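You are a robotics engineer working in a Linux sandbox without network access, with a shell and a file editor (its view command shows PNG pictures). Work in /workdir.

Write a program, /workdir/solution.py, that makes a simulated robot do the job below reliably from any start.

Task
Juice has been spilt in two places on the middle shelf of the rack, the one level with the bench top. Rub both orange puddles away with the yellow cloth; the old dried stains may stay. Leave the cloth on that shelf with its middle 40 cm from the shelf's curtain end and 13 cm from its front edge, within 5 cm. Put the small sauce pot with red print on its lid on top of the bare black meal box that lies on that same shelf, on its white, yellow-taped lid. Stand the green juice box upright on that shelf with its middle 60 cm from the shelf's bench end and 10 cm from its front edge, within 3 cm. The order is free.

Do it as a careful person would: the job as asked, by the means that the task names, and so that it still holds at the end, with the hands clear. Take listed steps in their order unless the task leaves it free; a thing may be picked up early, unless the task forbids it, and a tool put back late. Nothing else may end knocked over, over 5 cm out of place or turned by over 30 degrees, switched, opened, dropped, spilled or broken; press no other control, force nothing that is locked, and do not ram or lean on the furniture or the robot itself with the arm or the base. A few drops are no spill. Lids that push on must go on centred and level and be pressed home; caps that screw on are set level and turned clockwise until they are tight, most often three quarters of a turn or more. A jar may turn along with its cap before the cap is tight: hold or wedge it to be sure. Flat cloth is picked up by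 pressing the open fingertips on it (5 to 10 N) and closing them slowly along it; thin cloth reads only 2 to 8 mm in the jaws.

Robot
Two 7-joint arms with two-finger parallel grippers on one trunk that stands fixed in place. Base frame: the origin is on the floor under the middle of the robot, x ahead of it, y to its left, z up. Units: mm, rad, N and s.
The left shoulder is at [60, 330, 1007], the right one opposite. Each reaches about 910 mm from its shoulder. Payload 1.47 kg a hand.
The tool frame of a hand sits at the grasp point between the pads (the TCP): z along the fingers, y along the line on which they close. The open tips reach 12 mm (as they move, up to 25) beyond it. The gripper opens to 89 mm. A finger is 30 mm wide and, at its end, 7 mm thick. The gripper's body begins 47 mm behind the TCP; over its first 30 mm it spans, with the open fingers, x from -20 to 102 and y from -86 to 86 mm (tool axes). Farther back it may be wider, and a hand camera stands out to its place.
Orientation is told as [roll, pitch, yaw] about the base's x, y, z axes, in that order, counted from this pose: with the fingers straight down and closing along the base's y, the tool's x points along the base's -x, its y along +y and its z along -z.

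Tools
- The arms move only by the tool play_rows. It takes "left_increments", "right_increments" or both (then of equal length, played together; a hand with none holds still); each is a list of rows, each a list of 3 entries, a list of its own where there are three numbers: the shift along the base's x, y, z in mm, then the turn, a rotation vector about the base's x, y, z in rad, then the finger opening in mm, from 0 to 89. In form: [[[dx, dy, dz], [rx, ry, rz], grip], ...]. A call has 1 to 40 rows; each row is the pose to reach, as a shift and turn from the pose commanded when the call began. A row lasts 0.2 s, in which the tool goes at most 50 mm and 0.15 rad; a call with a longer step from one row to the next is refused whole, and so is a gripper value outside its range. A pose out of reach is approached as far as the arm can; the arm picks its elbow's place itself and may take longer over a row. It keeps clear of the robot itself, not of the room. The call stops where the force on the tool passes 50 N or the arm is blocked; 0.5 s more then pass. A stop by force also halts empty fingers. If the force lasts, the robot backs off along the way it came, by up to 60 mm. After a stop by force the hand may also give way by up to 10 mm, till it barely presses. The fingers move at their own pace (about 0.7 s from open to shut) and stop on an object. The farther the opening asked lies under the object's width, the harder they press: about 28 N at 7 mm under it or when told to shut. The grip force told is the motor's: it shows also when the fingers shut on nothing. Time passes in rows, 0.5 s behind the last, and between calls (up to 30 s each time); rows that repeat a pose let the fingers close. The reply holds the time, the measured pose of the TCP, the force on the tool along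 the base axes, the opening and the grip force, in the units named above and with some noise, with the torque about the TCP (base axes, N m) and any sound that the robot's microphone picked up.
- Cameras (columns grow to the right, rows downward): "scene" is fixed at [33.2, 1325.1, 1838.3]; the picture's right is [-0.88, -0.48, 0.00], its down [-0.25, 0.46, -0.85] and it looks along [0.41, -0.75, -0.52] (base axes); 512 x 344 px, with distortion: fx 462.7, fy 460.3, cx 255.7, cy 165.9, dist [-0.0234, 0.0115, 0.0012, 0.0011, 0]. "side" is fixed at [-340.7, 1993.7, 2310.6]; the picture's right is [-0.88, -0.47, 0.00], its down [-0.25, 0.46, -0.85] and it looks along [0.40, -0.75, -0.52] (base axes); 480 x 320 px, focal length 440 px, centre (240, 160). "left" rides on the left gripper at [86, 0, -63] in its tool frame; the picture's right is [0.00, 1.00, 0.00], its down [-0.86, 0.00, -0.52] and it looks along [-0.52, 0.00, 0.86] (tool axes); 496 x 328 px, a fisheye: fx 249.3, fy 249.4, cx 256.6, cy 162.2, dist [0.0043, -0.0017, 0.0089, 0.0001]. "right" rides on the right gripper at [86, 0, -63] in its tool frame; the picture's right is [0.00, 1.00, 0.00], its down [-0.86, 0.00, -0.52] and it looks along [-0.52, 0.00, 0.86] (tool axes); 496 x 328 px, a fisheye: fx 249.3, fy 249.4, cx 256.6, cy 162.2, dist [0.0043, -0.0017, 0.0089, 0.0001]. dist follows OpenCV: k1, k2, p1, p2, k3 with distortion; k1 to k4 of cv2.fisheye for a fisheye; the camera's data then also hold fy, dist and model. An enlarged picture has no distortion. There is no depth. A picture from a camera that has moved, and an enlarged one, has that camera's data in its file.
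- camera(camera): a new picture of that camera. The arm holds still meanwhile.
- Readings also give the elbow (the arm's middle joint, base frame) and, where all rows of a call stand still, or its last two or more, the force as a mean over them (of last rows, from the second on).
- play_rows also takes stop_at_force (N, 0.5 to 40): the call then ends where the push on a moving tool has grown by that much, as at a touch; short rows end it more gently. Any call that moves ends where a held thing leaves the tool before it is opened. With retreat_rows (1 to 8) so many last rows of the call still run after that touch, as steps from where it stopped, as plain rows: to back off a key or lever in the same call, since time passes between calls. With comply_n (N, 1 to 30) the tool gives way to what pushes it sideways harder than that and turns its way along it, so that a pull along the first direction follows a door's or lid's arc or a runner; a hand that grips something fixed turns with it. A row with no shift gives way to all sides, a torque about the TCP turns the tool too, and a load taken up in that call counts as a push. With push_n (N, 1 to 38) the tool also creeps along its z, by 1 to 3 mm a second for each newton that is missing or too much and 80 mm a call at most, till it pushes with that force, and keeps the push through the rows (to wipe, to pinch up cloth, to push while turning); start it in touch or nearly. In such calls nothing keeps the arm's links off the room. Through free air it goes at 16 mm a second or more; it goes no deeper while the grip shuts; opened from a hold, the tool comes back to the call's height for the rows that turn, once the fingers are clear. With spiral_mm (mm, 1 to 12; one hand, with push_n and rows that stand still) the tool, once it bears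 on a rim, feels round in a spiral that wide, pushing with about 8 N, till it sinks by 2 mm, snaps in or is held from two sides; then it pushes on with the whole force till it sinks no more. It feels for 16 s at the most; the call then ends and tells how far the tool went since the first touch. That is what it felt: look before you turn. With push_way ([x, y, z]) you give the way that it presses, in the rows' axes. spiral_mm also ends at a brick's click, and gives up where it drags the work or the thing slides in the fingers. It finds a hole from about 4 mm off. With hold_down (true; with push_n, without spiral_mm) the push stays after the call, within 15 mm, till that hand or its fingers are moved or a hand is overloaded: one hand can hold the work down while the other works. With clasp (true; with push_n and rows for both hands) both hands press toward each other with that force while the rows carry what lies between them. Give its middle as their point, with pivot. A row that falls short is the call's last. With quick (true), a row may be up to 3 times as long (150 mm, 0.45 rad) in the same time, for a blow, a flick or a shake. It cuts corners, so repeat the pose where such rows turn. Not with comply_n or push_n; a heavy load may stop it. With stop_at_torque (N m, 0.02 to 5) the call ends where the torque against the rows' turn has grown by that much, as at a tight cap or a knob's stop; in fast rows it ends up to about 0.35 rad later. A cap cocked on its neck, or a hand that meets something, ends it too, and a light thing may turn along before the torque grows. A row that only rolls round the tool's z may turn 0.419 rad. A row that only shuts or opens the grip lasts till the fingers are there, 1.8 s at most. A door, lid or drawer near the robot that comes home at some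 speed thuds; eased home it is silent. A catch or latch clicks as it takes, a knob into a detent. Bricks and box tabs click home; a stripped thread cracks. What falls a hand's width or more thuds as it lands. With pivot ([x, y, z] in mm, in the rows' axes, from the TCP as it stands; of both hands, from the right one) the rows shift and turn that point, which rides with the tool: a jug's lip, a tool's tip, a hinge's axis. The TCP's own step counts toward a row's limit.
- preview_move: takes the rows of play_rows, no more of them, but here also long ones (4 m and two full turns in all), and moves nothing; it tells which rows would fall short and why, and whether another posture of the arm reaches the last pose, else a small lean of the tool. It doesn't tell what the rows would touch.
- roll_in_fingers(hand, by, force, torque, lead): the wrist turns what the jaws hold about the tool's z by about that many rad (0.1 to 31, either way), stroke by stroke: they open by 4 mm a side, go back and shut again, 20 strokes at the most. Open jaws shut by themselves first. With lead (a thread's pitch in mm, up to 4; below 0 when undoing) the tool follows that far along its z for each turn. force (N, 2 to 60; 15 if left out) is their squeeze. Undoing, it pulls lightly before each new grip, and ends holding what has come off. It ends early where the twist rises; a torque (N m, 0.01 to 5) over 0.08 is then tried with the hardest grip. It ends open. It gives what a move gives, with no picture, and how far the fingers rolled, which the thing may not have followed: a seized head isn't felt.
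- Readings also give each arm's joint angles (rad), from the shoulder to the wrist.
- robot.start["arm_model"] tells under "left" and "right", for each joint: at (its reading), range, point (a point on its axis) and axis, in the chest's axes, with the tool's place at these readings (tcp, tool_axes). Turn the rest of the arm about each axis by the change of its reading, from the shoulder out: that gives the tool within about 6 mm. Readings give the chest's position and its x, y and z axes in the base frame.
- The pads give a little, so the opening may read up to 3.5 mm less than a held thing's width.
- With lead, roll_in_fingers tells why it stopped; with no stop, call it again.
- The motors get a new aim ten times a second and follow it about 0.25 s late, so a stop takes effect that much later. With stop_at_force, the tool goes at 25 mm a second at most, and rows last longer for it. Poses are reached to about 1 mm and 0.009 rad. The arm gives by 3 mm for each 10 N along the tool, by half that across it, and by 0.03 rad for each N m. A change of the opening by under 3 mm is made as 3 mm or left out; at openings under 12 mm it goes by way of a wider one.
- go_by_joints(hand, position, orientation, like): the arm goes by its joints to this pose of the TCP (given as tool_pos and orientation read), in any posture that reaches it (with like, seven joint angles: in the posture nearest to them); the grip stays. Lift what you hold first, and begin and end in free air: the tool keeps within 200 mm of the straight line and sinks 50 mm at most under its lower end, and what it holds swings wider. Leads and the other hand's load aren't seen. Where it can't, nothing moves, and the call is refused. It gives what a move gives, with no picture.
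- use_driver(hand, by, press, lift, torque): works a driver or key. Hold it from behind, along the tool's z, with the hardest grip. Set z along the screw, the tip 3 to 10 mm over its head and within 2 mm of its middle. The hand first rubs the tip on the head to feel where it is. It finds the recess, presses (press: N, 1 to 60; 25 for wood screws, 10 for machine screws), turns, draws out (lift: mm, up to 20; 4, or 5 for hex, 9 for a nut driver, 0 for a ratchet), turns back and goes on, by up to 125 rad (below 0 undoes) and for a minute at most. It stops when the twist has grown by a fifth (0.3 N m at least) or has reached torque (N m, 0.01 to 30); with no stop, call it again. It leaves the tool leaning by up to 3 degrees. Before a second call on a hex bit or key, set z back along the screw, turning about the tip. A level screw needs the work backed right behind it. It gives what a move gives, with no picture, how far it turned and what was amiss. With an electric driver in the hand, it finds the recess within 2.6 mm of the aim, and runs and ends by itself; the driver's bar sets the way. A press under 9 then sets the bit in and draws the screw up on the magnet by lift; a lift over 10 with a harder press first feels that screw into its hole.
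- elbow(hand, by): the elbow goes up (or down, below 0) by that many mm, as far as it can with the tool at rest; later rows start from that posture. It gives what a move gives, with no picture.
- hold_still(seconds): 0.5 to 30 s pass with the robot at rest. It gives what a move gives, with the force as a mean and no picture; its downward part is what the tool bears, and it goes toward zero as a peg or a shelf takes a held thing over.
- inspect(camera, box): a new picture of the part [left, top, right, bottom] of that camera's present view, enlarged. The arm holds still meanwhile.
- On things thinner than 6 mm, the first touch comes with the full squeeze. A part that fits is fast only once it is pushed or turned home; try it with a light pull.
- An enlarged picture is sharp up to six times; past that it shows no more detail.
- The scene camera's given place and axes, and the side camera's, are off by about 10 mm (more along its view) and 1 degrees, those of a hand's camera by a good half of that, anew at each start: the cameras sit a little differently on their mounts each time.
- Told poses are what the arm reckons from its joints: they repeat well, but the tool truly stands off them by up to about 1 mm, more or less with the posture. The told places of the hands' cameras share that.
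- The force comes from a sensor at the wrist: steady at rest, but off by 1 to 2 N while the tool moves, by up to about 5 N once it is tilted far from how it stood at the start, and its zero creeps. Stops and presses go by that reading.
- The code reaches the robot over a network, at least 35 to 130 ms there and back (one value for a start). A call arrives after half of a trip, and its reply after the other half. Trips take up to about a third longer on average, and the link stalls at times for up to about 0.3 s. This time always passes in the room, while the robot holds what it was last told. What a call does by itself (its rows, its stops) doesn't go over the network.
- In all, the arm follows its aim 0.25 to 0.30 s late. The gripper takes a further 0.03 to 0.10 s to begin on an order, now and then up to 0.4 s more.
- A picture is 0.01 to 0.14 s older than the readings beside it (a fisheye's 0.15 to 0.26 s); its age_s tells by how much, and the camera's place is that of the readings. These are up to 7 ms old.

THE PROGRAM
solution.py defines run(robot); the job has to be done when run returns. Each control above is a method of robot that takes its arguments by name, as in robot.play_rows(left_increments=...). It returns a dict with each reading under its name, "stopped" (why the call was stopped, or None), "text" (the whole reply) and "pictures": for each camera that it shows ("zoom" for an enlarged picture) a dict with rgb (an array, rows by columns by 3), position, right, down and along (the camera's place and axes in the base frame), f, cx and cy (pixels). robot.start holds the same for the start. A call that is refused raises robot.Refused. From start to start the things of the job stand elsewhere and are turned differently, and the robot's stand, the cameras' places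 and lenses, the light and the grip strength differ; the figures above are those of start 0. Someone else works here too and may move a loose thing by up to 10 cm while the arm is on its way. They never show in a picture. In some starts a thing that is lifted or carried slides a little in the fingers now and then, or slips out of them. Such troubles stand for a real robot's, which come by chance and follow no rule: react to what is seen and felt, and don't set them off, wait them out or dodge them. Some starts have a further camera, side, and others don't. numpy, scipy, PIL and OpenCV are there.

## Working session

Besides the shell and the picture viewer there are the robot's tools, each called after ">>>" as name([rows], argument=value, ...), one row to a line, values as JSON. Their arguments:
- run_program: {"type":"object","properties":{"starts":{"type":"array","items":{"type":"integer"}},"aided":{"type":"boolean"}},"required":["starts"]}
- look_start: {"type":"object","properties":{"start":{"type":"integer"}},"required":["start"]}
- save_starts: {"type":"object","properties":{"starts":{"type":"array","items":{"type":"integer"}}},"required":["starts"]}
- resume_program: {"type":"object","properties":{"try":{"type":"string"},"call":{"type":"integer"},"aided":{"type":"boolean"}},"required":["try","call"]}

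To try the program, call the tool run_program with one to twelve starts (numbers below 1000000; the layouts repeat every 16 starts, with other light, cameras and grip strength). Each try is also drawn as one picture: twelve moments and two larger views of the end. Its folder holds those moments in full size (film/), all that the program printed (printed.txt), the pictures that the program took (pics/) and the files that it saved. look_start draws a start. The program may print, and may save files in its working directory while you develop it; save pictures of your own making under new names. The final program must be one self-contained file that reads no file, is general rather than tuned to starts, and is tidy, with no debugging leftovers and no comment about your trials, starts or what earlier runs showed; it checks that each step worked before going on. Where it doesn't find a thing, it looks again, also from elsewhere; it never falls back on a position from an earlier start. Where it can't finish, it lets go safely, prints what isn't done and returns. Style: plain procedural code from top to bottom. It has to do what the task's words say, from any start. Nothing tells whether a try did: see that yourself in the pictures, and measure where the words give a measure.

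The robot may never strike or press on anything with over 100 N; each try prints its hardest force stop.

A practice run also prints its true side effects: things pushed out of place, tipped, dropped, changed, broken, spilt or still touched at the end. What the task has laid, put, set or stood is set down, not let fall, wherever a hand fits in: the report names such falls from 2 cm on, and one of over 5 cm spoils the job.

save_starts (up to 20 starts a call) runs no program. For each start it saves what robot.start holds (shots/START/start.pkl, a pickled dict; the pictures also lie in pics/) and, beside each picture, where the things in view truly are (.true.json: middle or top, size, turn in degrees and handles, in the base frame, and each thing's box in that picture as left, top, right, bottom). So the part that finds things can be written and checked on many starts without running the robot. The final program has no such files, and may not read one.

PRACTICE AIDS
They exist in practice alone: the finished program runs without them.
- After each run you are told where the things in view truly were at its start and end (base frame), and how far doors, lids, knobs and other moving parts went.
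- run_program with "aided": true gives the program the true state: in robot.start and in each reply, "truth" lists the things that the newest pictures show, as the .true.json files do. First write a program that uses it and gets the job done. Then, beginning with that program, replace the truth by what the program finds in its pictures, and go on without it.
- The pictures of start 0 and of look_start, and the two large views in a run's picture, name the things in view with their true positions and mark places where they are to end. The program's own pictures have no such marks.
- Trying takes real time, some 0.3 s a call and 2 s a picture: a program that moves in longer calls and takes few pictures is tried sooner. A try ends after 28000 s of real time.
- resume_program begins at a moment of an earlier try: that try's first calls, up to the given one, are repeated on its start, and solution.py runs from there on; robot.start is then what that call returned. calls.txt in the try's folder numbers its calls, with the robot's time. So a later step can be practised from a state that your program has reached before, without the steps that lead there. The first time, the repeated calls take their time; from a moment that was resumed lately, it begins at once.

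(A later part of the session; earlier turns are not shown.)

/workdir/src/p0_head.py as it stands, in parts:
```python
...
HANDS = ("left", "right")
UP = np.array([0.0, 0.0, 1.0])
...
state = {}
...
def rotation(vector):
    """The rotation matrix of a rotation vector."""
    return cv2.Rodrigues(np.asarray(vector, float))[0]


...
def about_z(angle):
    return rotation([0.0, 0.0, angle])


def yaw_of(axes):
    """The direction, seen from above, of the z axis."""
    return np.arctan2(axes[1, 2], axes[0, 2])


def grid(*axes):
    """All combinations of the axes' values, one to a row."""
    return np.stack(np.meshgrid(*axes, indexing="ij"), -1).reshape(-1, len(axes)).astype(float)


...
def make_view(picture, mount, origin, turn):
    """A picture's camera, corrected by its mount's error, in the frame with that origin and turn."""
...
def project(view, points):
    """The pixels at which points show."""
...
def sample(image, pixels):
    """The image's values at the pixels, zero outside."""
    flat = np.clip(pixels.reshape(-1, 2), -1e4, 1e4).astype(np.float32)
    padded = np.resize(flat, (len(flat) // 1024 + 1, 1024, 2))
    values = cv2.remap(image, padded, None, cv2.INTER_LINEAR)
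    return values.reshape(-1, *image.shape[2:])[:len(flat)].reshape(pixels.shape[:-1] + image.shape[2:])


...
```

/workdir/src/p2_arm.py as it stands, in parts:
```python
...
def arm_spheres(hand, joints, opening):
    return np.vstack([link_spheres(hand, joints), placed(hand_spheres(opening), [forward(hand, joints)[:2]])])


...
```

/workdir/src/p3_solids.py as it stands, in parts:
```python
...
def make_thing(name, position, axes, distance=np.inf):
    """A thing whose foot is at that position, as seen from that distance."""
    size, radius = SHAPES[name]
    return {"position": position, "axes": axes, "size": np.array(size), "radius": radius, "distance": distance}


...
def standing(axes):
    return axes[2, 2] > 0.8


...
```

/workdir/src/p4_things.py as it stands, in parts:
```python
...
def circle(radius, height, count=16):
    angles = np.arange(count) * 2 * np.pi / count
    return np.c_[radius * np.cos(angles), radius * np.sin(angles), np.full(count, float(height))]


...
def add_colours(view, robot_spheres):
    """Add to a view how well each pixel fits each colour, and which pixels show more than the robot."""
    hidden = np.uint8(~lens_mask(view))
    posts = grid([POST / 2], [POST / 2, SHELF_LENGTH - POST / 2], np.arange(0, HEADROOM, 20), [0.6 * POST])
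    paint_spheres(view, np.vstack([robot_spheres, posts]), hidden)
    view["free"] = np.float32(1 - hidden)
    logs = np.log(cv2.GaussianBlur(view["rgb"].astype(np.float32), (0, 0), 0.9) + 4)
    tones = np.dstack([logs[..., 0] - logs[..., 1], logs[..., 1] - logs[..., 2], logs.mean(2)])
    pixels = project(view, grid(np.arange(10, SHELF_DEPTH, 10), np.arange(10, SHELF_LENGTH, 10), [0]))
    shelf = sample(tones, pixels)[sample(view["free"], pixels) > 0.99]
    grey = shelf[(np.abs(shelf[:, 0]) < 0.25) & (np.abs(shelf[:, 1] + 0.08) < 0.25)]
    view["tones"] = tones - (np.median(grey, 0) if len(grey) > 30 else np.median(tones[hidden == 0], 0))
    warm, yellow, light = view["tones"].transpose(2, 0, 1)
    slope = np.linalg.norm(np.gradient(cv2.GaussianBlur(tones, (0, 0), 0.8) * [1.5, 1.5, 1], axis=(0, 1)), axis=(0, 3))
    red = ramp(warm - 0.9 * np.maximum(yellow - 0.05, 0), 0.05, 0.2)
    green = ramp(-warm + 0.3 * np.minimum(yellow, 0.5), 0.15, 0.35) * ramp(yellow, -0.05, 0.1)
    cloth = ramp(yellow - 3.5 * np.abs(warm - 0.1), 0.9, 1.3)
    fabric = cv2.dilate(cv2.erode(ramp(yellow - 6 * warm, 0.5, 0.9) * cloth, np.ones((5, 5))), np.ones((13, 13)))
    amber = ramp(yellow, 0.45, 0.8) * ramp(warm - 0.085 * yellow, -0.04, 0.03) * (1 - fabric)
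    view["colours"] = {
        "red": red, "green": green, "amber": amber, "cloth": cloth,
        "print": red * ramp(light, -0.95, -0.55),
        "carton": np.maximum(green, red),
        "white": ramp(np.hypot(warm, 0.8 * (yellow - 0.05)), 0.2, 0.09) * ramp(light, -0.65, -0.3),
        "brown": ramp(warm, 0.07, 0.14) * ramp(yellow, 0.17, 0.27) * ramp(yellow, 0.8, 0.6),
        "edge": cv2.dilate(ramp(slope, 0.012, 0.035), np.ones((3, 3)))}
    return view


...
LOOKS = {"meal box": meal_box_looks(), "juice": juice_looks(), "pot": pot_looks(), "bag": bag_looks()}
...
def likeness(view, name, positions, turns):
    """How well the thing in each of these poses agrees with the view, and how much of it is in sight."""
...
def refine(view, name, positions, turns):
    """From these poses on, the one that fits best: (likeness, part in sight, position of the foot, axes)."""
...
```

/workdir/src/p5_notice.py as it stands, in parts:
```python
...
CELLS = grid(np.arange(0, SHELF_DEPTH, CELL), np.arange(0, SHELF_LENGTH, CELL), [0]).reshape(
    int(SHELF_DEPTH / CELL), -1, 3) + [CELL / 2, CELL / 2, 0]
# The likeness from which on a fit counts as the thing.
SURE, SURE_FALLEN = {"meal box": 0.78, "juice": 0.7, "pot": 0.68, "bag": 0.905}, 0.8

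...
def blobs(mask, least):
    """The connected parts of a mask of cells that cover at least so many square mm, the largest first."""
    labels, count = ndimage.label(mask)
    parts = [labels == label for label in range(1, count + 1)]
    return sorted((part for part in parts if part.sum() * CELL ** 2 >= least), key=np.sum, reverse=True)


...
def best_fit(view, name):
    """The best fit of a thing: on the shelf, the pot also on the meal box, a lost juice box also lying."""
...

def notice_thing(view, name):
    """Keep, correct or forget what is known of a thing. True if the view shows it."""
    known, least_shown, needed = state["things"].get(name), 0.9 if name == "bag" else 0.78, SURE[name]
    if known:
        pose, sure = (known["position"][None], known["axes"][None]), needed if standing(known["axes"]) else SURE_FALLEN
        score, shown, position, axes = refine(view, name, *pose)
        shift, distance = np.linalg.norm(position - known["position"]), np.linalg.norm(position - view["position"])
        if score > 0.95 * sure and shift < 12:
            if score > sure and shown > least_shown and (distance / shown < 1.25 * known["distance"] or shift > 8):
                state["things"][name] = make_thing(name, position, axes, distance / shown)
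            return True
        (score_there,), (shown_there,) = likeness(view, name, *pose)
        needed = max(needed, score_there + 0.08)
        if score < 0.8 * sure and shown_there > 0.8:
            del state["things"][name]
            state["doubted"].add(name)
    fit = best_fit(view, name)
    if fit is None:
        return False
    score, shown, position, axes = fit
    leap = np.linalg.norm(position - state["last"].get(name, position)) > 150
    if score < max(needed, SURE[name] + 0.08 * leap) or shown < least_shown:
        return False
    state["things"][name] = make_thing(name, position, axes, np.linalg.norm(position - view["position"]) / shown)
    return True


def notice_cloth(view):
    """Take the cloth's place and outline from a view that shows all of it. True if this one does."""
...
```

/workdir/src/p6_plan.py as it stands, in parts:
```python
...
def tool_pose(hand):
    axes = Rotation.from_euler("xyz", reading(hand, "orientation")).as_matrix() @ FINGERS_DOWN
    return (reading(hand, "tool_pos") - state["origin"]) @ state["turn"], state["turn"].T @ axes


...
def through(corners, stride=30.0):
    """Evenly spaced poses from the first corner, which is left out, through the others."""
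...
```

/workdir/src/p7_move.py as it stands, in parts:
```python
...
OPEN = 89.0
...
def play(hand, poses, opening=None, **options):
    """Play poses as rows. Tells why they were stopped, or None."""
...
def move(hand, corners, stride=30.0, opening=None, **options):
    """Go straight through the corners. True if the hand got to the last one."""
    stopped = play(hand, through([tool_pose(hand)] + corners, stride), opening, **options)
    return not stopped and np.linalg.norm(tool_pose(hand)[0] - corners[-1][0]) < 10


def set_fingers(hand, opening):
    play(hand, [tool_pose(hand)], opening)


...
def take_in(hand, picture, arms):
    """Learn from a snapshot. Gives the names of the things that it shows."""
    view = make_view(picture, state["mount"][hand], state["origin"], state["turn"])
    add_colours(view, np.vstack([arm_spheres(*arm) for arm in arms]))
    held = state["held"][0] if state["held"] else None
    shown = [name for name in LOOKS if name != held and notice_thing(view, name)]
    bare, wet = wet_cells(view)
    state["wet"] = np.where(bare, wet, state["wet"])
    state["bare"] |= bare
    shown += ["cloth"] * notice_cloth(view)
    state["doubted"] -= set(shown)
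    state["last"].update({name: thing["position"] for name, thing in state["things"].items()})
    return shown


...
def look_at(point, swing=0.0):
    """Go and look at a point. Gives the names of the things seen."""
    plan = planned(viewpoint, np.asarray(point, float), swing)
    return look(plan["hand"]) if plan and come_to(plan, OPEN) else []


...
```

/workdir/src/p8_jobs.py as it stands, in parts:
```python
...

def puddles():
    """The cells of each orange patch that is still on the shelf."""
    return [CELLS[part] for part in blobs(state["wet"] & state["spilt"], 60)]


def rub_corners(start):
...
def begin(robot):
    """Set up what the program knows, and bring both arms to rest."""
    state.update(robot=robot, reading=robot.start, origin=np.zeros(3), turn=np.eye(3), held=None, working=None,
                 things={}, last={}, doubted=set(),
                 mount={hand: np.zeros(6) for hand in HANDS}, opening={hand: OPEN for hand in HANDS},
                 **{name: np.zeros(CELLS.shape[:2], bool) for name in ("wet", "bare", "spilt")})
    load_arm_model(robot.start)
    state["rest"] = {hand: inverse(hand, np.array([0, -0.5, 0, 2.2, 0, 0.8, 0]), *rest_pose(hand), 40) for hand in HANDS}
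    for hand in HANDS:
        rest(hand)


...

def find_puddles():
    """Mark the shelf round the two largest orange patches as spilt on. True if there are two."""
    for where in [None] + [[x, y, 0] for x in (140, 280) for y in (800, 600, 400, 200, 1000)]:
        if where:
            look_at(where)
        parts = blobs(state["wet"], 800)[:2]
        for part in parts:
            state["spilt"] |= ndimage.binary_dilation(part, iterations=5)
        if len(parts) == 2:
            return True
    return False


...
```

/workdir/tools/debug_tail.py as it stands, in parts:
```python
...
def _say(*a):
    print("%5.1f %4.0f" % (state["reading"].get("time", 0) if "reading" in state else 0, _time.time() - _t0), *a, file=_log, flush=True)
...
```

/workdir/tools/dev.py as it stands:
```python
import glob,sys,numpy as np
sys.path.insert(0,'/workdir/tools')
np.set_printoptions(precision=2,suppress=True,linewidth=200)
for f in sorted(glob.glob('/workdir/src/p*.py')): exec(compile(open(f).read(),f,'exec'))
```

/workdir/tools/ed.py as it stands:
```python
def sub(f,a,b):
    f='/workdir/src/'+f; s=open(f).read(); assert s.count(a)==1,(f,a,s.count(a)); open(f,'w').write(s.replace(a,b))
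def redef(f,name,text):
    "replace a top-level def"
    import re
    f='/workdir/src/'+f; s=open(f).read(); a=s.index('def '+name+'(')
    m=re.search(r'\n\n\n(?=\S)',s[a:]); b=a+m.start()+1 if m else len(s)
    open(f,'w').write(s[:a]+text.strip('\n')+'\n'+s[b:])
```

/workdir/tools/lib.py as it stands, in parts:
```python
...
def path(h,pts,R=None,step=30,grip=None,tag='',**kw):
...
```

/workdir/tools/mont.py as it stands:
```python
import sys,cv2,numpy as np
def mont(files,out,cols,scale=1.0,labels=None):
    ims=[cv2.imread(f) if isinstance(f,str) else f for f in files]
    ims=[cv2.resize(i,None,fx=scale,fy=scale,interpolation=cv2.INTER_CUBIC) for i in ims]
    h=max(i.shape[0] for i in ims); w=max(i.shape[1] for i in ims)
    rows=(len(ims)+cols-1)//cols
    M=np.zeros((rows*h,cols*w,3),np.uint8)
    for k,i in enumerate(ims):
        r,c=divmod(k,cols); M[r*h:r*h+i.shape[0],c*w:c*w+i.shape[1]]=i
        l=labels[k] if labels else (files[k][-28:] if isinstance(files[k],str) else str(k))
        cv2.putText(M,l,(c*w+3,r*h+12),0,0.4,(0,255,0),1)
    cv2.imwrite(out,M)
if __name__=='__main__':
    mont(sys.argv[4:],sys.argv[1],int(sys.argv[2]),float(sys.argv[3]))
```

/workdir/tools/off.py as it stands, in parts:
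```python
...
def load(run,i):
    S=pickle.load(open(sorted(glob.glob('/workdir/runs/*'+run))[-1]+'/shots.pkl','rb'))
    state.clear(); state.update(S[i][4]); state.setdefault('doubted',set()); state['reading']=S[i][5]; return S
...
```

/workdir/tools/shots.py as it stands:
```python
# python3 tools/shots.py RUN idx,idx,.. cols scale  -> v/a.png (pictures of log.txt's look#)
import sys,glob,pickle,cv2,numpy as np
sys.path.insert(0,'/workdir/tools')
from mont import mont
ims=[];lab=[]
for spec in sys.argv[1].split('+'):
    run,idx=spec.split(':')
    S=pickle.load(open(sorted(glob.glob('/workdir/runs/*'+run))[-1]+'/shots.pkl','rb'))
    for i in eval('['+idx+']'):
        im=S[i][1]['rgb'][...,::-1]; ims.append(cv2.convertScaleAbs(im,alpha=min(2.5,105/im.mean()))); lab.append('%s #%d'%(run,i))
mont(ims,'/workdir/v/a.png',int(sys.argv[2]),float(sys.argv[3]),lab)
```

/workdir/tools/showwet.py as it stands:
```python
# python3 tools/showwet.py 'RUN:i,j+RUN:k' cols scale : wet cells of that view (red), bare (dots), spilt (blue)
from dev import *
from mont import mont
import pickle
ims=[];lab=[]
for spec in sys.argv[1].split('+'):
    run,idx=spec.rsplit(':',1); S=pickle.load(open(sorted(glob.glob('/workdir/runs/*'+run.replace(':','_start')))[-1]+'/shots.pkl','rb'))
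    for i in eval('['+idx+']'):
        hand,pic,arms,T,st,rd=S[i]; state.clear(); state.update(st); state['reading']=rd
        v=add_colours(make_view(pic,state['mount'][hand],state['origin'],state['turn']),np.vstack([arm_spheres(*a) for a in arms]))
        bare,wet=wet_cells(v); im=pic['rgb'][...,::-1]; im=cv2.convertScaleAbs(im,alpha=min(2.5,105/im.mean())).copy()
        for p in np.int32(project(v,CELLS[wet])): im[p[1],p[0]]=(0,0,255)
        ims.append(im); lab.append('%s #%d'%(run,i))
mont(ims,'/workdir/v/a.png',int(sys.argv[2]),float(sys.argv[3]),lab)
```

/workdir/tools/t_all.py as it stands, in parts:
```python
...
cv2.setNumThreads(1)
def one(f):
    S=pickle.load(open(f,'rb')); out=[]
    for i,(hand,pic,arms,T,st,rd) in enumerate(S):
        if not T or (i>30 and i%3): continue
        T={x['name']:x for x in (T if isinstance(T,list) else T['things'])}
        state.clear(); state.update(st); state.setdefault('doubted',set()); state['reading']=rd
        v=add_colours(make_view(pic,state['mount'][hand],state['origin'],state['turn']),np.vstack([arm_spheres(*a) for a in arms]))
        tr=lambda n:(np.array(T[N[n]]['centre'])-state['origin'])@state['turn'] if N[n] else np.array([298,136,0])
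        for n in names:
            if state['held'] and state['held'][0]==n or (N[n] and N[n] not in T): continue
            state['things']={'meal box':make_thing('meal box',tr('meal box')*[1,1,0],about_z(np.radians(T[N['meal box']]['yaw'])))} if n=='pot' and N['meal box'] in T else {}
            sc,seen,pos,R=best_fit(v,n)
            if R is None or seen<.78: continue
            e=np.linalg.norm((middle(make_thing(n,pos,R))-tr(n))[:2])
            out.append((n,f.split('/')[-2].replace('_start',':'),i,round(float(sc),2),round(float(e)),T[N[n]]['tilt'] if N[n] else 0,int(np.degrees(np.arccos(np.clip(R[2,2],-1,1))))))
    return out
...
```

View /workdir/v/a.png

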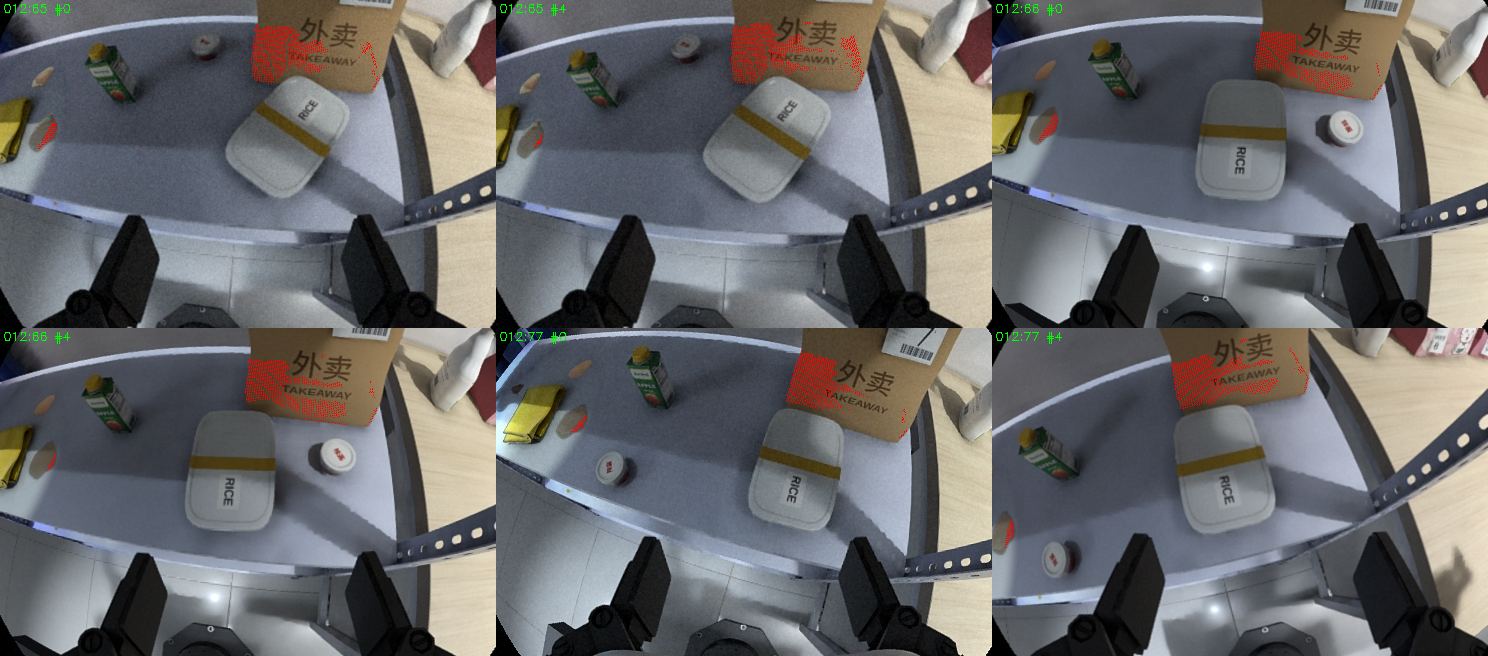

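```bash
cd /workdir && grep -vE "truth" runs/012_start66/log.txt | sed -E 's/ [jc]\([^)]*\)//g; s/wet.*//; s/ w [0-9].*//' | awk '/>transfer/{f=1} f{print; if(++n>17) exit}' | cut -c12-150; grep -E "look#(27|28|29) " runs/012_start66/log.txt | cut -c12-110; python3 tools/showfit.py pot '012:66:6,8,27' 3 1.0
```

```text
>transfer pot
  plan right cost 0.18 total 0.37 [153. 102.  33.] yaw -0.55 pitch 0.65 vias 2 0.7s
>pick_up pot
   play r 14 [118. 124.  89.] yaw -0.55 pitch 0.65
  look#6 r mpb m(114,247,0,3) p(153,100,0,0) b(297,136,0,179) 
   play r 2 [131. 117.  66.] yaw -0.55 pitch 0.65
  look#7 r pb m(114,247,0,3) b(297,141,0,179) p(106,137,0,0) 
   play r 2 [115. 124.  88.] yaw -0.54 pitch 0.66
  look#8 r mpb m(114,247,0,3) b(297,141,0,178) p(77,152,0,0) 
<pick_up False
  plan left cost 0.50 total 0.81 [ 77. 152.  33.] yaw -1.59 pitch 0.65 vias 1 1.6s
>pick_up pot
   play r 14 [-148.   41.  251.] yaw 0.00 pitch 0.65
   play l 19 [ 78. 174.  99.] yaw -1.60 pitch 0.65
  look#9 l mb m(114,247,0,3) b(297,141,0,178) p(77,152,0,0) 
<pick_up False
   play l 17 [-151.  761.  251.] yaw 0.01 pitch 0.66
   play r 4 [-94. 152. 220.] yaw 0.07 pitch 0.90
  look#27 r mpb m(111,256,0,3) j(102,599,0,-10) c(122,797,0,6) b(298,142,0,178) p(80,155,0,0) wet [
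  look#28 r pb m(111,256,0,3) j(102,599,0,-10) c(122,797,0,6) b(298,142,0,178) p(80,155,0,0) wet [1
  look#29 r mb m(111,256,0,3) j(102,599,0,-10) c(122,797,0,6) b(298,142,0,178) p(111,255,66,88) wet
```

View /workdir/v/a.png

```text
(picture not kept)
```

```bash
cd /workdir && cat > /tmp/g.py <<'E'
import sys; sys.path.insert(0,'/workdir/tools')
from dev import *
import pickle
S=pickle.load(open('/workdir/runs/012_start66/shots.pkl','rb'))
for i in (6,8,9,10,11,27,28):
    hand,pic,arms,T,st,rd=S[i]; state.clear(); state.update(st); state['reading']=rd
    v=add_colours(make_view(pic,state['mount'][hand],state['origin'],state['turn']),np.vstack([arm_spheres(*a) for a in arms]))
    t=state['things']['pot']; sc,sh,p,R=refine(v,'pot',t['position'][None],t['axes'][None])
    T={x['name']:x for x in (T if isinstance(T,list) else T['things'])}
    tr=lambda n:((np.array(T[n]['centre'])-state['origin'])@state['turn']).round()[:2]
    print(i,hand,'%.2f %.2f'%(sc,sh),p[:2].round(),tr('chilli sauce pot'),[round(float(sample(v['colours'][c.split()[-1]],project(v,p+pts)).mean()),2) for c,pts,n in LOOKS['pot']],'tones',sample(v['tones'],project(v,p+circle(17,32))).mean(0),sample(v['tones'],project(v,p+circle(3,32))).mean(0),'box',state['things']['meal box']['position'][:2].round(),tr('taped box of rice'))
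E
python3 /tmp/g.py; python3 tools/shots.py '012_start66:9,10,27' 3 1.0
```

```text
6 right 0.84 1.00 [153. 100.] [153. 104.] [0.84, 1.0, 0.0, 0.0] tones [0.02 0.09 0.79] [0.43 0.13 0.37] box [114. 247.] [115. 246.]
8 right 0.83 0.93 [ 77. 152.] [ 81. 154.] [0.78, 0.88, 0.0, 0.03] tones [0.01 0.07 0.19] [0.26 0.06 0.08] box [114. 247.] [115. 246.]
9 left 0.64 1.00 [ 79. 154.] [ 81. 154.] [0.34, 0.78, 0.0, 0.0] tones [ 0.03  0.09 -0.39] [ 0.43  0.11 -0.86] box [114. 247.] [115. 246.]
10 right 0.85 1.00 [ 80. 152.] [ 81. 154.] [0.86, 1.0, 0.0, 0.12] tones [0.02 0.1  0.34] [ 0.4   0.13 -0.05] box [115. 246.] [115. 246.]
11 left 0.64 1.00 [ 80. 154.] [ 81. 154.] [0.35, 0.79, 0.0, 0.0] tones [ 0.03  0.09 -0.39] [ 0.43  0.11 -0.86] box [115. 246.] [115. 246.]
27 right 0.74 1.00 [ 80. 155.] [ 81. 154.] [0.52, 0.95, 0.0, 0.0] tones [ 0.03  0.1  -0.23] [ 0.51  0.12 -0.78] box [111. 256.] [115. 246.]
28 right 0.66 1.00 [ 80. 154.] [ 81. 154.] [0.39, 0.8, 0.0, 0.0] tones [ 0.03  0.1  -0.36] [ 0.51  0.12 -0.9 ] box [111. 256.] [115. 246.]
```

View /workdir/v/a.png

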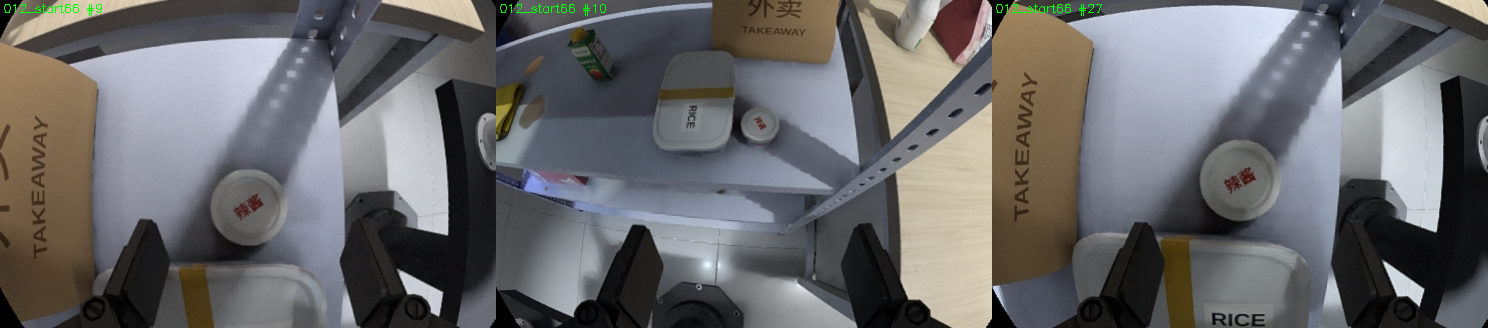

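```bash
cd /workdir && cat > /tmp/e6.py <<'E'
import sys; sys.path.insert(0,'/workdir/tools')
from ed import *
sub('p4_things.py','''    slope = np.linalg.norm(''','''    light = light - np.clip(cv2.GaussianBlur(light, (0, 0), 12), -0.4, 0)
    slope = np.linalg.norm(''')
redef('p5_notice.py','notice_thing','''
def notice_thing(view, name):
    """Keep, correct or forget what is known of a thing. True if the view shows it."""
    known, least_shown, needed, stays = state["things"].get(name), 0.9 if name == "bag" else 0.78, SURE[name], False
    if known:
        pose, sure = (known["position"][None], known["axes"][None]), needed if standing(known["axes"]) else SURE_FALLEN
        score, shown, position, axes = refine(view, name, *pose)
        shift, distance = np.linalg.norm(position - known["position"]), np.linalg.norm(position - view["position"])
        stays = score > 0.88 * sure and shift < 12
        if stays and score > sure:
            if shown > least_shown and (distance / shown < 1.25 * known["distance"] or shift > 8):
                state["things"][name] = make_thing(name, position, axes, distance / shown)
            return True
        (score_there,), (shown_there,) = likeness(view, name, *pose)
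        needed = max(needed, score_there + 0.08)
        if score < 0.8 * sure and shown_there > 0.8:
            del state["things"][name]
            state["doubted"].add(name)
    fit = best_fit(view, name)
    if fit is None:
        return stays
    score, shown, position, axes = fit
    leap = np.linalg.norm(position - state["last"].get(name, position)) > 150
    if score < max(needed, SURE[name] + 0.08 * leap) or shown < least_shown:
        return stays
    state["things"][name] = make_thing(name, position, axes, np.linalg.norm(position - view["position"]) / shown)
    return True
''')
redef('p8_jobs.py','puddles','''
def puddles():
    """The cells of each orange patch that is still where juice was spilt."""
    return [CELLS[part] for part in blobs(state["wet"], 60) if (part & state["spilt"]).any()]
''')
redef('p8_jobs.py','find_puddles','''
def find_puddles():
    """Now that the things are known, look for the two largest orange patches and mark them as spilt."""
    state["wet"][:] = False
    for y, x in grid([720, 900, 500, 300], [140, 280]):
        look_at([x, y, 0])
        parts = blobs(state["wet"], 800)[:2]
        if len(parts) == 2:
            break
    for part in parts:
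        state["spilt"] |= ndimage.binary_dilation(part, iterations=3)
''')
sub('p7_move.py','''    state["bare"] |= bare
''','')
sub('p8_jobs.py','''                 mount={hand: np.zeros(6) for hand in HANDS}, opening={hand: OPEN for hand in HANDS},
                 **{name: np.zeros(CELLS.shape[:2], bool) for name in ("wet", "bare", "spilt")})''','''                 mount={hand: np.zeros(6) for hand in HANDS}, opening={hand: OPEN for hand in HANDS},
                 wet=np.zeros(CELLS.shape[:2], bool), spilt=np.zeros(CELLS.shape[:2], bool))''')
# the test now knows the other things, as the program does
s=open('/workdir/tools/t_all.py').read()
a=s.index("            state['things']={'meal box'"); b=s.index("            e=np.linalg")
s=s[:a]+"""            state['things']={k:t for k,t in st['things'].items() if k!=n}; state['doubted']=set()
            fit=best_fit(v,n)
            if fit is None or fit[1]<.78: continue
            sc,seen,pos,R=fit
"""+s[b:]
s=s.replace("def one(f):","for k in SURE: SURE[k]=.5\ndef one(f):").replace("if not T or (i>30 and i%3): continue","if not T or i>(14 if '011' in f else 32): continue")
open('/workdir/tools/t_all.py','w').write(s)
E
python3 /tmp/e6.py; python3 /tmp/g.py | cut -c1-70;  time OMP_NUM_THREADS=1 OPENBLAS_NUM_THREADS=1 python3 tools/t_all.py "pot,meal box,bag"
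```

```text
6 right 0.84 1.00 [153. 100.] [153. 104.] [0.84, 1.0, 0.0, 0.0] tones 
8 right 0.83 0.93 [ 77. 152.] [ 81. 154.] [0.78, 0.88, 0.0, 0.03] tone
9 left 0.83 1.00 [ 79. 152.] [ 81. 154.] [0.8, 1.0, 0.0, 0.0] tones [ 
10 right 0.85 1.00 [ 80. 152.] [ 81. 154.] [0.86, 1.0, 0.0, 0.12] tone
11 left 0.84 1.00 [ 79. 152.] [ 81. 154.] [0.82, 1.0, 0.0, 0.0] tones 
27 right 0.84 1.00 [ 80. 154.] [ 81. 154.] [0.85, 1.0, 0.0, 0.0] tones
28 right 0.83 1.00 [ 80. 153.] [ 81. 154.] [0.78, 1.0, 0.0, 0.0] tones
== pot upright true 273 [0.74 0.78 0.83 0.85] err [2. 4. 7.]
 low  [('010:41', 27, 0.74, 4), ('010:37', 2, 0.76, 2), ('012:65', 18, 0.76, 4), ('010:36', 3, 0.77, 2), ('010:41', 21, 0.78, 4), ('012:65', 16, 0.78, 3)]
 false [('011:61', 10, 0.84, 25), ('010:41', 4, 0.83, 21), ('009:32', 16, 0.67, 691), ('011:50', 8, 0.67, 920), ('009:32', 29, 0.65, 692), ('009:32', 21, 0.64, 695), ('010:41', 8, 0.64, 556), ('009:32', 20, 0.6, 672), ('011:49', 8, 0.55, 706), ('012:67', 4, 0.55, 638)]
== meal box upright true 105 [0.72 0.74 0.82 0.95] err [ 2.  5. 11.]
 low  [('010:41', 19, 0.72, 3), ('010:41', 12, 0.74, 3), ('010:41', 13, 0.74, 5), ('010:41', 25, 0.75, 5), ('009:32', 27, 0.78, 5), ('009:32', 14, 0.8, 1)]
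 false [('012:66', 25, 0.85, 14), ('011:64', 11, 0.69, 380), ('011:64', 12, 0.69, 376), ('012:65', 16, 0.69, 537), ('012:65', 18, 0.69, 535), ('012:67', 11, 0.69, 470), ('011:55', 12, 0.68, 383), ('012:78', 15, 0.68, 481), ('011:55', 11, 0.67, 383), ('010:42', 13, 0.66, 446)]
== bag upright true 175 [0.86 0.89 0.92 0.96] err [ 4.  7. 11.]
 low  [('010:38', 7, 0.86, 11), ('010:42', 12, 0.88, 4), ('012:73', 9, 0.88, 8), ('010:36', 13, 0.89, 10), ('010:36', 14, 0.89, 9), ('010:42', 11, 0.89, 6)]
 false [('010:43', 12, 0.94, 43), ('010:42', 9, 0.92, 48), ('010:43', 11, 0.92, 47), ('011:51', 9, 0.92, 54), ('011:56', 9, 0.92, 52), ('012:67', 12, 0.92, 58), ('012:72', 12, 0.92, 51), ('012:73', 12, 0.92, 54), ('010:37', 12, 0.91, 42), ('009:32', 14, 0.9, 45)]
real	3m20.635s
user	6m12.097s
sys	0m16.712s
```

```bash
cd /workdir && python3 - <<'E'
import sys; sys.path.insert(0,'/workdir/tools')
from ed import *
sub('p5_notice.py','or shift > 8):','or shift > 0.03 * distance):')
sub('p5_notice.py','{"meal box": 0.78, "juice": 0.7, "pot": 0.68,','{"meal box": 0.77, "juice": 0.7, "pot": 0.7,')
import re,glob,numpy as np
for f in sorted(glob.glob('runs/01*/log.txt')):
    B=[(int(m[1]),int(m[2]),int(m[3]),int(m[4])) for m in re.finditer(r'look#(\d+) .* b\((\d+),(\d+),0,(-?\d+)\)',open(f).read())]
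    e=[np.hypot(b[1]-298,b[2]-136) for b in B]
    if e and max(e)>9 and '011_start62' not in f: print(f,B[int(np.argmax(e))],sum(x>9 for x in e),len(e))
E
python3 tools/showfit.py bag '010:43:12+012:67:12+011:51:9' 3 1.0
```

```text
Traceback (most recent call last):
  File "/workdir/tools/showfit.py", line 12, in <module>
    sc,seen,pos,R=best_fit(v,name); im=pic['rgb'][...,::-1]; im=cv2.convertScaleAbs(im,alpha=min(2.5,105/im.mean())).copy()
    ^^^^^^^^^^^^^
TypeError: cannot unpack non-iterable NoneType object
```

```bash
cd /workdir && sed -i 's/sc,seen,pos,R=best_fit(v,name);/sc,seen,pos,R=best_fit(v,name) or (0,0,None,None);/' tools/showfit.py && cat > tools/topple.py <<'E'
wiped = lambda: True
_set_down = set_down; _n = [0]
def set_down(hand, width, spot):
    if state["held"][0] != "juice" or _n[0]: return _set_down(hand, width, spot)
    _n[0] = 1
    k = int(round(state["things"]["meal box"]["position"][1] / 20))
    yaw, tilt = {17: (0.0, 0.55), 9: (0.9, 0.55), 12: (-0.9, 0.55), 11: (0.1, -0.5), 14: (0.8, -0.5), 10: (-0.7, -0.5)}.get(k, (0.3, 0.55))
    _say("TOPPLE", k, yaw, tilt)
    p, R = tool_pose(hand); move(hand, [(p + 25 * UP, R)], 7.0)
    R2 = about_z(yaw - yaw_of(R)) @ R; R2 = rotation(tilt * about_z(yaw)[:, 1]) @ R2
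    q = np.array([160.0, 520, p[2] + 25]); move(hand, [(q, R2)], 12.0)
    play(hand, through([tool_pose(hand), (q - 35 * UP, R2)], 3.0), stop_at_force=3)
    set_fingers(hand, width + 24); state["opening"][hand] = 89.0
    return False
E
./build.sh tools/topple.py
```

```text
(no output)
```

>>> run_program(starts=[80,81,82,83,88,85], aided=true)

```text
start 80: the program ran to its end; ended at 137 s after 61 calls; force stops 0; side effects: none; picture: runs/013_start80/film.png
truly, at the start (base frame, mm): cleaning cloth middle [670.0, 450.0, 921.0], its own corners [[591.0, 517.0, 912.0], [588.0, 503.0, 918.0], [580.0, 504.0, 923.0], [600.0, 518.0, 930.0]], 29% lying open; middle rack shelf top [759.0, 250.0, 909.0], turned -90.0 degrees; chilli sauce pot middle [683.0, -247.0, 925.0], turned 129.0 degrees; taped box of rice middle [630.0, -10.0, 934.0], turned -90.0 degrees; juice box middle [750.0, 110.0, 968.0], turned -90.0 degrees; order slip middle [599.0, 144.0, 1479.0], its own corners [[554.0, 189.0, 1351.0], [546.0, 127.0, 1358.0], [641.0, 106.0, 1605.0], [648.0, 162.0, 1593.0]], 44% lying open; bag of order one middle [645.0, 43.0, 1481.0]; order slip middle [579.0, 429.0, 1456.0], its own corners [[550.0, 436.0, 1334.0], [550.0, 374.0, 1339.0], [626.0, 414.0, 1577.0], [625.0, 473.0, 1572.0]], 37% lying open; bag of order two middle [635.0, 352.0, 1474.0]
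truly, at the end (base frame, mm): cleaning cloth middle [670.0, 450.0, 921.0], its own corners [[591.0, 517.0, 912.0], [588.0, 503.0, 918.0], [580.0, 504.0, 923.0], [600.0, 518.0, 930.0]], 29% lying open; middle rack shelf top [759.0, 250.0, 909.0], turned -90.0 degrees; chilli sauce pot middle [631.0, -9.0, 976.0], turned 136.0 degrees; taped box of rice middle [630.0, -10.0, 934.0], turned -90.0 degrees; juice box middle [649.0, 251.0, 968.0], turned -77.0 degrees; lid middle [649.0, 251.0, 1025.0], turned -77.0 degrees; order slip middle [579.0, 429.0, 1456.0], its own corners [[550.0, 436.0, 1334.0], [550.0, 374.0, 1339.0], [626.0, 414.0, 1577.0], [625.0, 473.0, 1572.0]], 37% lying open; bag of order two middle [635.0, 352.0, 1474.0]

start 81: the program ran to its end; ended at 186 s after 81 calls; force stops 0; side effects: none; picture: runs/013_start81/film.png
truly, at the start (base frame, mm): cleaning cloth middle [670.0, 350.0, 921.0], its own corners [[591.0, 417.0, 912.0], [588.0, 403.0, 918.0], [580.0, 404.0, 923.0], [600.0, 418.0, 930.0]], 29% lying open; middle rack shelf top [759.0, 150.0, 909.0], turned -90.0 degrees; chilli sauce pot middle [845.0, -121.0, 925.0], turned 62.0 degrees; taped box of rice middle [670.0, -268.0, 934.0], turned -34.0 degrees; juice box middle [750.0, 10.0, 968.0], turned -90.0 degrees; bag of order one middle [645.0, -57.0, 1481.0]; order slip middle [599.0, 44.0, 1479.0], its own corners [[554.0, 89.0, 1351.0], [546.0, 27.0, 1358.0], [641.0, 6.0, 1605.0], [648.0, 62.0, 1593.0]], 44% lying open; bag of order two middle [635.0, 252.0, 1474.0]; lid middle [750.0, 10.0, 1025.0], turned -90.0 degrees
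truly, at the end (base frame, mm): cleaning cloth middle [670.0, 350.0, 921.0], its own corners [[591.0, 417.0, 912.0], [588.0, 403.0, 918.0], [580.0, 404.0, 923.0], [600.0, 418.0, 930.0]], 29% lying open; middle rack shelf top [759.0, 150.0, 909.0], turned -90.0 degrees; chilli sauce pot middle [672.0, -269.0, 976.0], turned 75.0 degrees; taped box of rice middle [670.0, -268.0, 934.0], turned -34.0 degrees; juice box middle [662.0, 148.0, 968.0], turned -91.0 degrees; lid middle [662.0, 148.0, 1025.0], turned -91.0 degrees
truly, parts that move: spray bottle trigger turns from 0 (shut) to 20 (open) degrees: -0 at the start, -0 to -0 on the way, -0 at the end

start 82: the program ran to its end; ended at 151 s after 70 calls; force stops 0; side effects: none; picture: runs/013_start82/film.png
truly, at the start (base frame, mm): cleaning cloth middle [620.0, 399.0, 921.0], its own corners [[541.0, 467.0, 912.0], [538.0, 453.0, 918.0], [531.0, 454.0, 923.0], [550.0, 467.0, 930.0]], 29% lying open; middle rack shelf top [709.0, 200.0, 909.0], turned -90.0 degrees; chilli sauce pot middle [652.0, -298.0, 925.0], turned -146.0 degrees; taped box of rice middle [614.0, -155.0, 934.0], turned -177.0 degrees; juice box middle [700.0, 60.0, 968.0], turned -90.0 degrees; order slip middle [529.0, 378.0, 1456.0], its own corners [[500.0, 386.0, 1334.0], [500.0, 324.0, 1339.0], [576.0, 364.0, 1577.0], [575.0, 423.0, 1572.0]], 37% lying open; lid middle [700.0, 60.0, 1025.0], turned -90.0 degrees; bag of order two middle [585.0, 302.0, 1474.0]; bag of order one middle [595.0, -8.0, 1481.0]; order slip middle [549.0, 94.0, 1479.0], its own corners [[504.0, 139.0, 1351.0], [496.0, 77.0, 1358.0], [591.0, 56.0, 1605.0], [598.0, 112.0, 1593.0]], 44% lying open; order label middle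 [763.0, -302.0, 1106.0], its own corners [[740.0, -264.0, 1069.0], [757.0, -340.0, 1069.0], [781.0, -340.0, 1144.0], [778.0, -262.0, 1144.0]], 59% lying open; bag of order seven middle [792.0, -260.0, 1052.0]; bag of order three middle [574.0, 609.0, 1476.0]
truly, at the end (base frame, mm): cleaning cloth middle [620.0, 399.0, 921.0], its own corners [[541.0, 467.0, 912.0], [538.0, 453.0, 918.0], [531.0, 454.0, 923.0], [550.0, 467.0, 930.0]], 29% lying open; middle rack shelf top [709.0, 200.0, 909.0], turned -90.0 degrees; chilli sauce pot middle [613.0, -153.0, 976.0], turned -141.0 degrees; taped box of rice middle [614.0, -155.0, 934.0], turned -177.0 degrees; juice box middle [599.0, 201.0, 968.0], turned -82.0 degrees; lid middle [599.0, 201.0, 1025.0], turned -82.0 degrees; order slip middle [530.0, 378.0, 1457.0], its own corners [[500.0, 385.0, 1334.0], [500.0, 324.0, 1339.0], [578.0, 364.0, 1577.0], [577.0, 423.0, 1572.0]], 35% lying open; bag of order two middle [586.0, 302.0, 1474.0]; order slip middle [549.0, 94.0, 1479.0], its own corners [[504.0, 139.0, 1351.0], [496.0, 77.0, 1358.0], [591.0, 56.0, 1605.0], [598.0, 112.0, 1593.0]], 44% lying open; order label middle [763.0, -302.0, 1106.0], its own corners [[740.0, -264.0, 1069.0], [757.0, -340.0, 1069.0], [781.0, -340.0, 1144.0], [778.0, -262.0, 1144.0]], 59% lying open
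truly, parts that move: spray bottle trigger turns from 0 (shut) to 20 (open) degrees: -0 at the start, -0 to -0 on the way, -0 at the end

start 83: the program ran to its end; ended at 146 s after 64 calls; force stops 0; side effects: none; picture: runs/013_start83/film.png
truly, at the start (base frame, mm): cleaning cloth middle [620.0, 399.0, 921.0], its own corners [[541.0, 467.0, 912.0], [538.0, 453.0, 918.0], [531.0, 454.0, 923.0], [550.0, 467.0, 930.0]], 29% lying open; middle rack shelf top [709.0, 200.0, 909.0], turned -90.0 degrees; chilli sauce pot middle [787.0, -34.0, 925.0], turned 146.0 degrees; taped box of rice middle [572.0, -177.0, 934.0], turned 49.0 degrees; juice box middle [700.0, 60.0, 968.0], turned -90.0 degrees; bag of order one middle [595.0, -8.0, 1481.0]; order slip middle [549.0, 94.0, 1479.0], its own corners [[504.0, 139.0, 1351.0], [496.0, 77.0, 1358.0], [591.0, 56.0, 1605.0], [598.0, 112.0, 1593.0]], 44% lying open; lid middle [700.0, 60.0, 1025.0], turned -90.0 degrees; order slip middle [529.0, 378.0, 1456.0], its own corners [[500.0, 386.0, 1334.0], [500.0, 324.0, 1339.0], [576.0, 364.0, 1577.0], [575.0, 423.0, 1572.0]], 37% lying open; bag of order two middle [585.0, 302.0, 1474.0]
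truly, at the end (base frame, mm): cleaning cloth middle [620.0, 399.0, 921.0], its own corners [[541.0, 467.0, 912.0], [538.0, 453.0, 918.0], [531.0, 454.0, 923.0], [550.0, 467.0, 930.0]], 29% lying open; middle rack shelf top [709.0, 200.0, 909.0], turned -90.0 degrees; chilli sauce pot middle [570.0, -176.0, 976.0], turned 100.0 degrees; taped box of rice middle [572.0, -177.0, 934.0], turned 49.0 degrees; juice box middle [598.0, 198.0, 968.0], turned 135.0 degrees; lid middle [598.0, 198.0, 1025.0], turned 135.0 degrees; order slip middle [529.0, 378.0, 1456.0], its own corners [[500.0, 386.0, 1334.0], [500.0, 324.0, 1339.0], [576.0, 364.0, 1577.0], [575.0, 423.0, 1572.0]], 37% lying open; bag of order two middle [585.0, 302.0, 1474.0]; order label middle [763.0, -302.0, 1106.0], its own corners [[740.0, -264.0, 1069.0], [757.0, -340.0, 1069.0], [781.0, -340.0, 1144.0], [778.0, -262.0, 1144.0]], 59% lying open; bag of order three middle [574.0, 609.0, 1476.0]

start 88: the program ran to its end; ended at 434 s after 218 calls; force stops 0; side effects: sauce tipped; sauce on the floor; meal was pushed out of place; picture: runs/013_start88/film.png
truly, at the start (base frame, mm): cleaning cloth middle [620.0, 299.0, 921.0], its own corners [[541.0, 367.0, 912.0], [538.0, 353.0, 918.0], [530.0, 354.0, 923.0], [550.0, 367.0, 930.0]], 29% lying open; middle rack shelf top [709.0, 100.0, 909.0], turned -90.0 degrees; chilli sauce pot middle [735.0, -202.0, 925.0], turned -4.0 degrees; taped box of rice middle [585.0, -225.0, 934.0], turned 177.0 degrees; juice box middle [700.0, -40.0, 968.0], turned -90.0 degrees; bag of order one middle [595.0, -108.0, 1481.0]; order slip middle [549.0, -6.0, 1479.0], its own corners [[504.0, 39.0, 1351.0], [496.0, -23.0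, 1358.0], [591.0, -44.0, 1605.0], [598.0, 12.0, 1593.0]], 44% lying open; order slip middle [529.0, 278.0, 1456.0], its own corners [[500.0, 286.0, 1334.0], [500.0, 224.0, 1339.0], [576.0, 264.0, 1577.0], [575.0, 323.0, 1572.0]], 37% lying open; bag of order two middle [585.0, 202.0, 1474.0]; lid middle [700.0, -40.0, 1025.0], turned -90.0 degrees
truly, at the end (base frame, mm): cleaning cloth middle [620.0, 299.0, 921.0], its own corners [[541.0, 367.0, 912.0], [538.0, 353.0, 918.0], [530.0, 354.0, 923.0], [550.0, 367.0, 930.0]], 29% lying open; middle rack shelf top [709.0, 100.0, 909.0], turned -90.0 degrees; chilli sauce pot middle [274.0, -272.0, 16.0], turned 176.0 degrees; taped box of rice middle [652.0, -214.0, 934.0], turned -141.0 degrees; juice box middle [599.0, 100.0, 968.0], turned 133.0 degrees; order slip middle [529.0, 278.0, 1456.0], its own corners [[500.0, 286.0, 1334.0], [500.0, 224.0, 1339.0], [576.0, 264.0, 1577.0], [575.0, 323.0, 1572.0]], 37% lying open; lid middle [599.0, 100.0, 1025.0], turned 133.0 degrees; order slip middle [520.0, 612.0, 1421.0], its own corners [[497.0, 649.0, 1272.0], [496.0, 590.0, 1259.0], [566.0, 580.0, 1578.0], [567.0, 646.0, 1577.0]], 27% lying open; bag of order three middle [574.0, 509.0, 1476.0]; bag of order two middle [585.0, 202.0, 1474.0]; order label middle [763.0, -402.0, 1106.0], its own corners [[740.0, -364.0, 1069.0], [757.0, -440.0, 1069.0], [781.0, -440.0, 1144.0], [778.0, -362.0, 1144.0]], 59% lying open
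truly, parts that move: spray bottle trigger turns from 0 (shut) to 20 (open) degrees: -0 at the start, -0 to -0 on the way, -0 at the end
Not done: putting the pot on the meal box

start 85: the program ran to its end; ended at 146 s after 66 calls; force stops 0; side effects: none; picture: runs/013_start85/film.png
truly, at the start (base frame, mm): cleaning cloth middle [670.0, 449.0, 921.0], its own corners [[591.0, 517.0, 912.0], [588.0, 503.0, 918.0], [581.0, 504.0, 923.0], [600.0, 517.0, 930.0]], 29% lying open; middle rack shelf top [759.0, 250.0, 909.0], turned -90.0 degrees; chilli sauce pot middle [727.0, -150.0, 925.0], turned -96.0 degrees; taped box of rice middle [608.0, -148.0, 934.0], turned 75.0 degrees; juice box middle [750.0, 110.0, 968.0], turned -90.0 degrees; order slip middle [599.0, 144.0, 1479.0], its own corners [[554.0, 189.0, 1351.0], [546.0, 127.0, 1358.0], [641.0, 106.0, 1605.0], [648.0, 162.0, 1593.0]], 44% lying open; bag of order one middle [645.0, 42.0, 1481.0]; order slip middle [579.0, 428.0, 1456.0], its own corners [[550.0, 436.0, 1334.0], [550.0, 374.0, 1339.0], [626.0, 414.0, 1577.0], [625.0, 473.0, 1572.0]], 37% lying open; bag of order two middle [635.0, 352.0, 1474.0]
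truly, at the end (base frame, mm): cleaning cloth middle [670.0, 449.0, 921.0], its own corners [[591.0, 517.0, 912.0], [588.0, 503.0, 918.0], [581.0, 504.0, 923.0], [600.0, 517.0, 930.0]], 29% lying open; middle rack shelf top [759.0, 250.0, 909.0], turned -90.0 degrees; chilli sauce pot middle [609.0, -149.0, 976.0], turned -93.0 degrees; taped box of rice middle [621.0, -98.0, 934.0], turned 75.0 degrees; juice box middle [650.0, 247.0, 968.0], turned -60.0 degrees; lid middle [650.0, 247.0, 1025.0], turned -60.0 degrees; order slip middle [579.0, 428.0, 1456.0], its own corners [[550.0, 436.0, 1334.0], [550.0, 374.0, 1339.0], [626.0, 414.0, 1577.0], [625.0, 473.0, 1572.0]], 37% lying open; bag of order two middle [635.0, 352.0, 1474.0]
```

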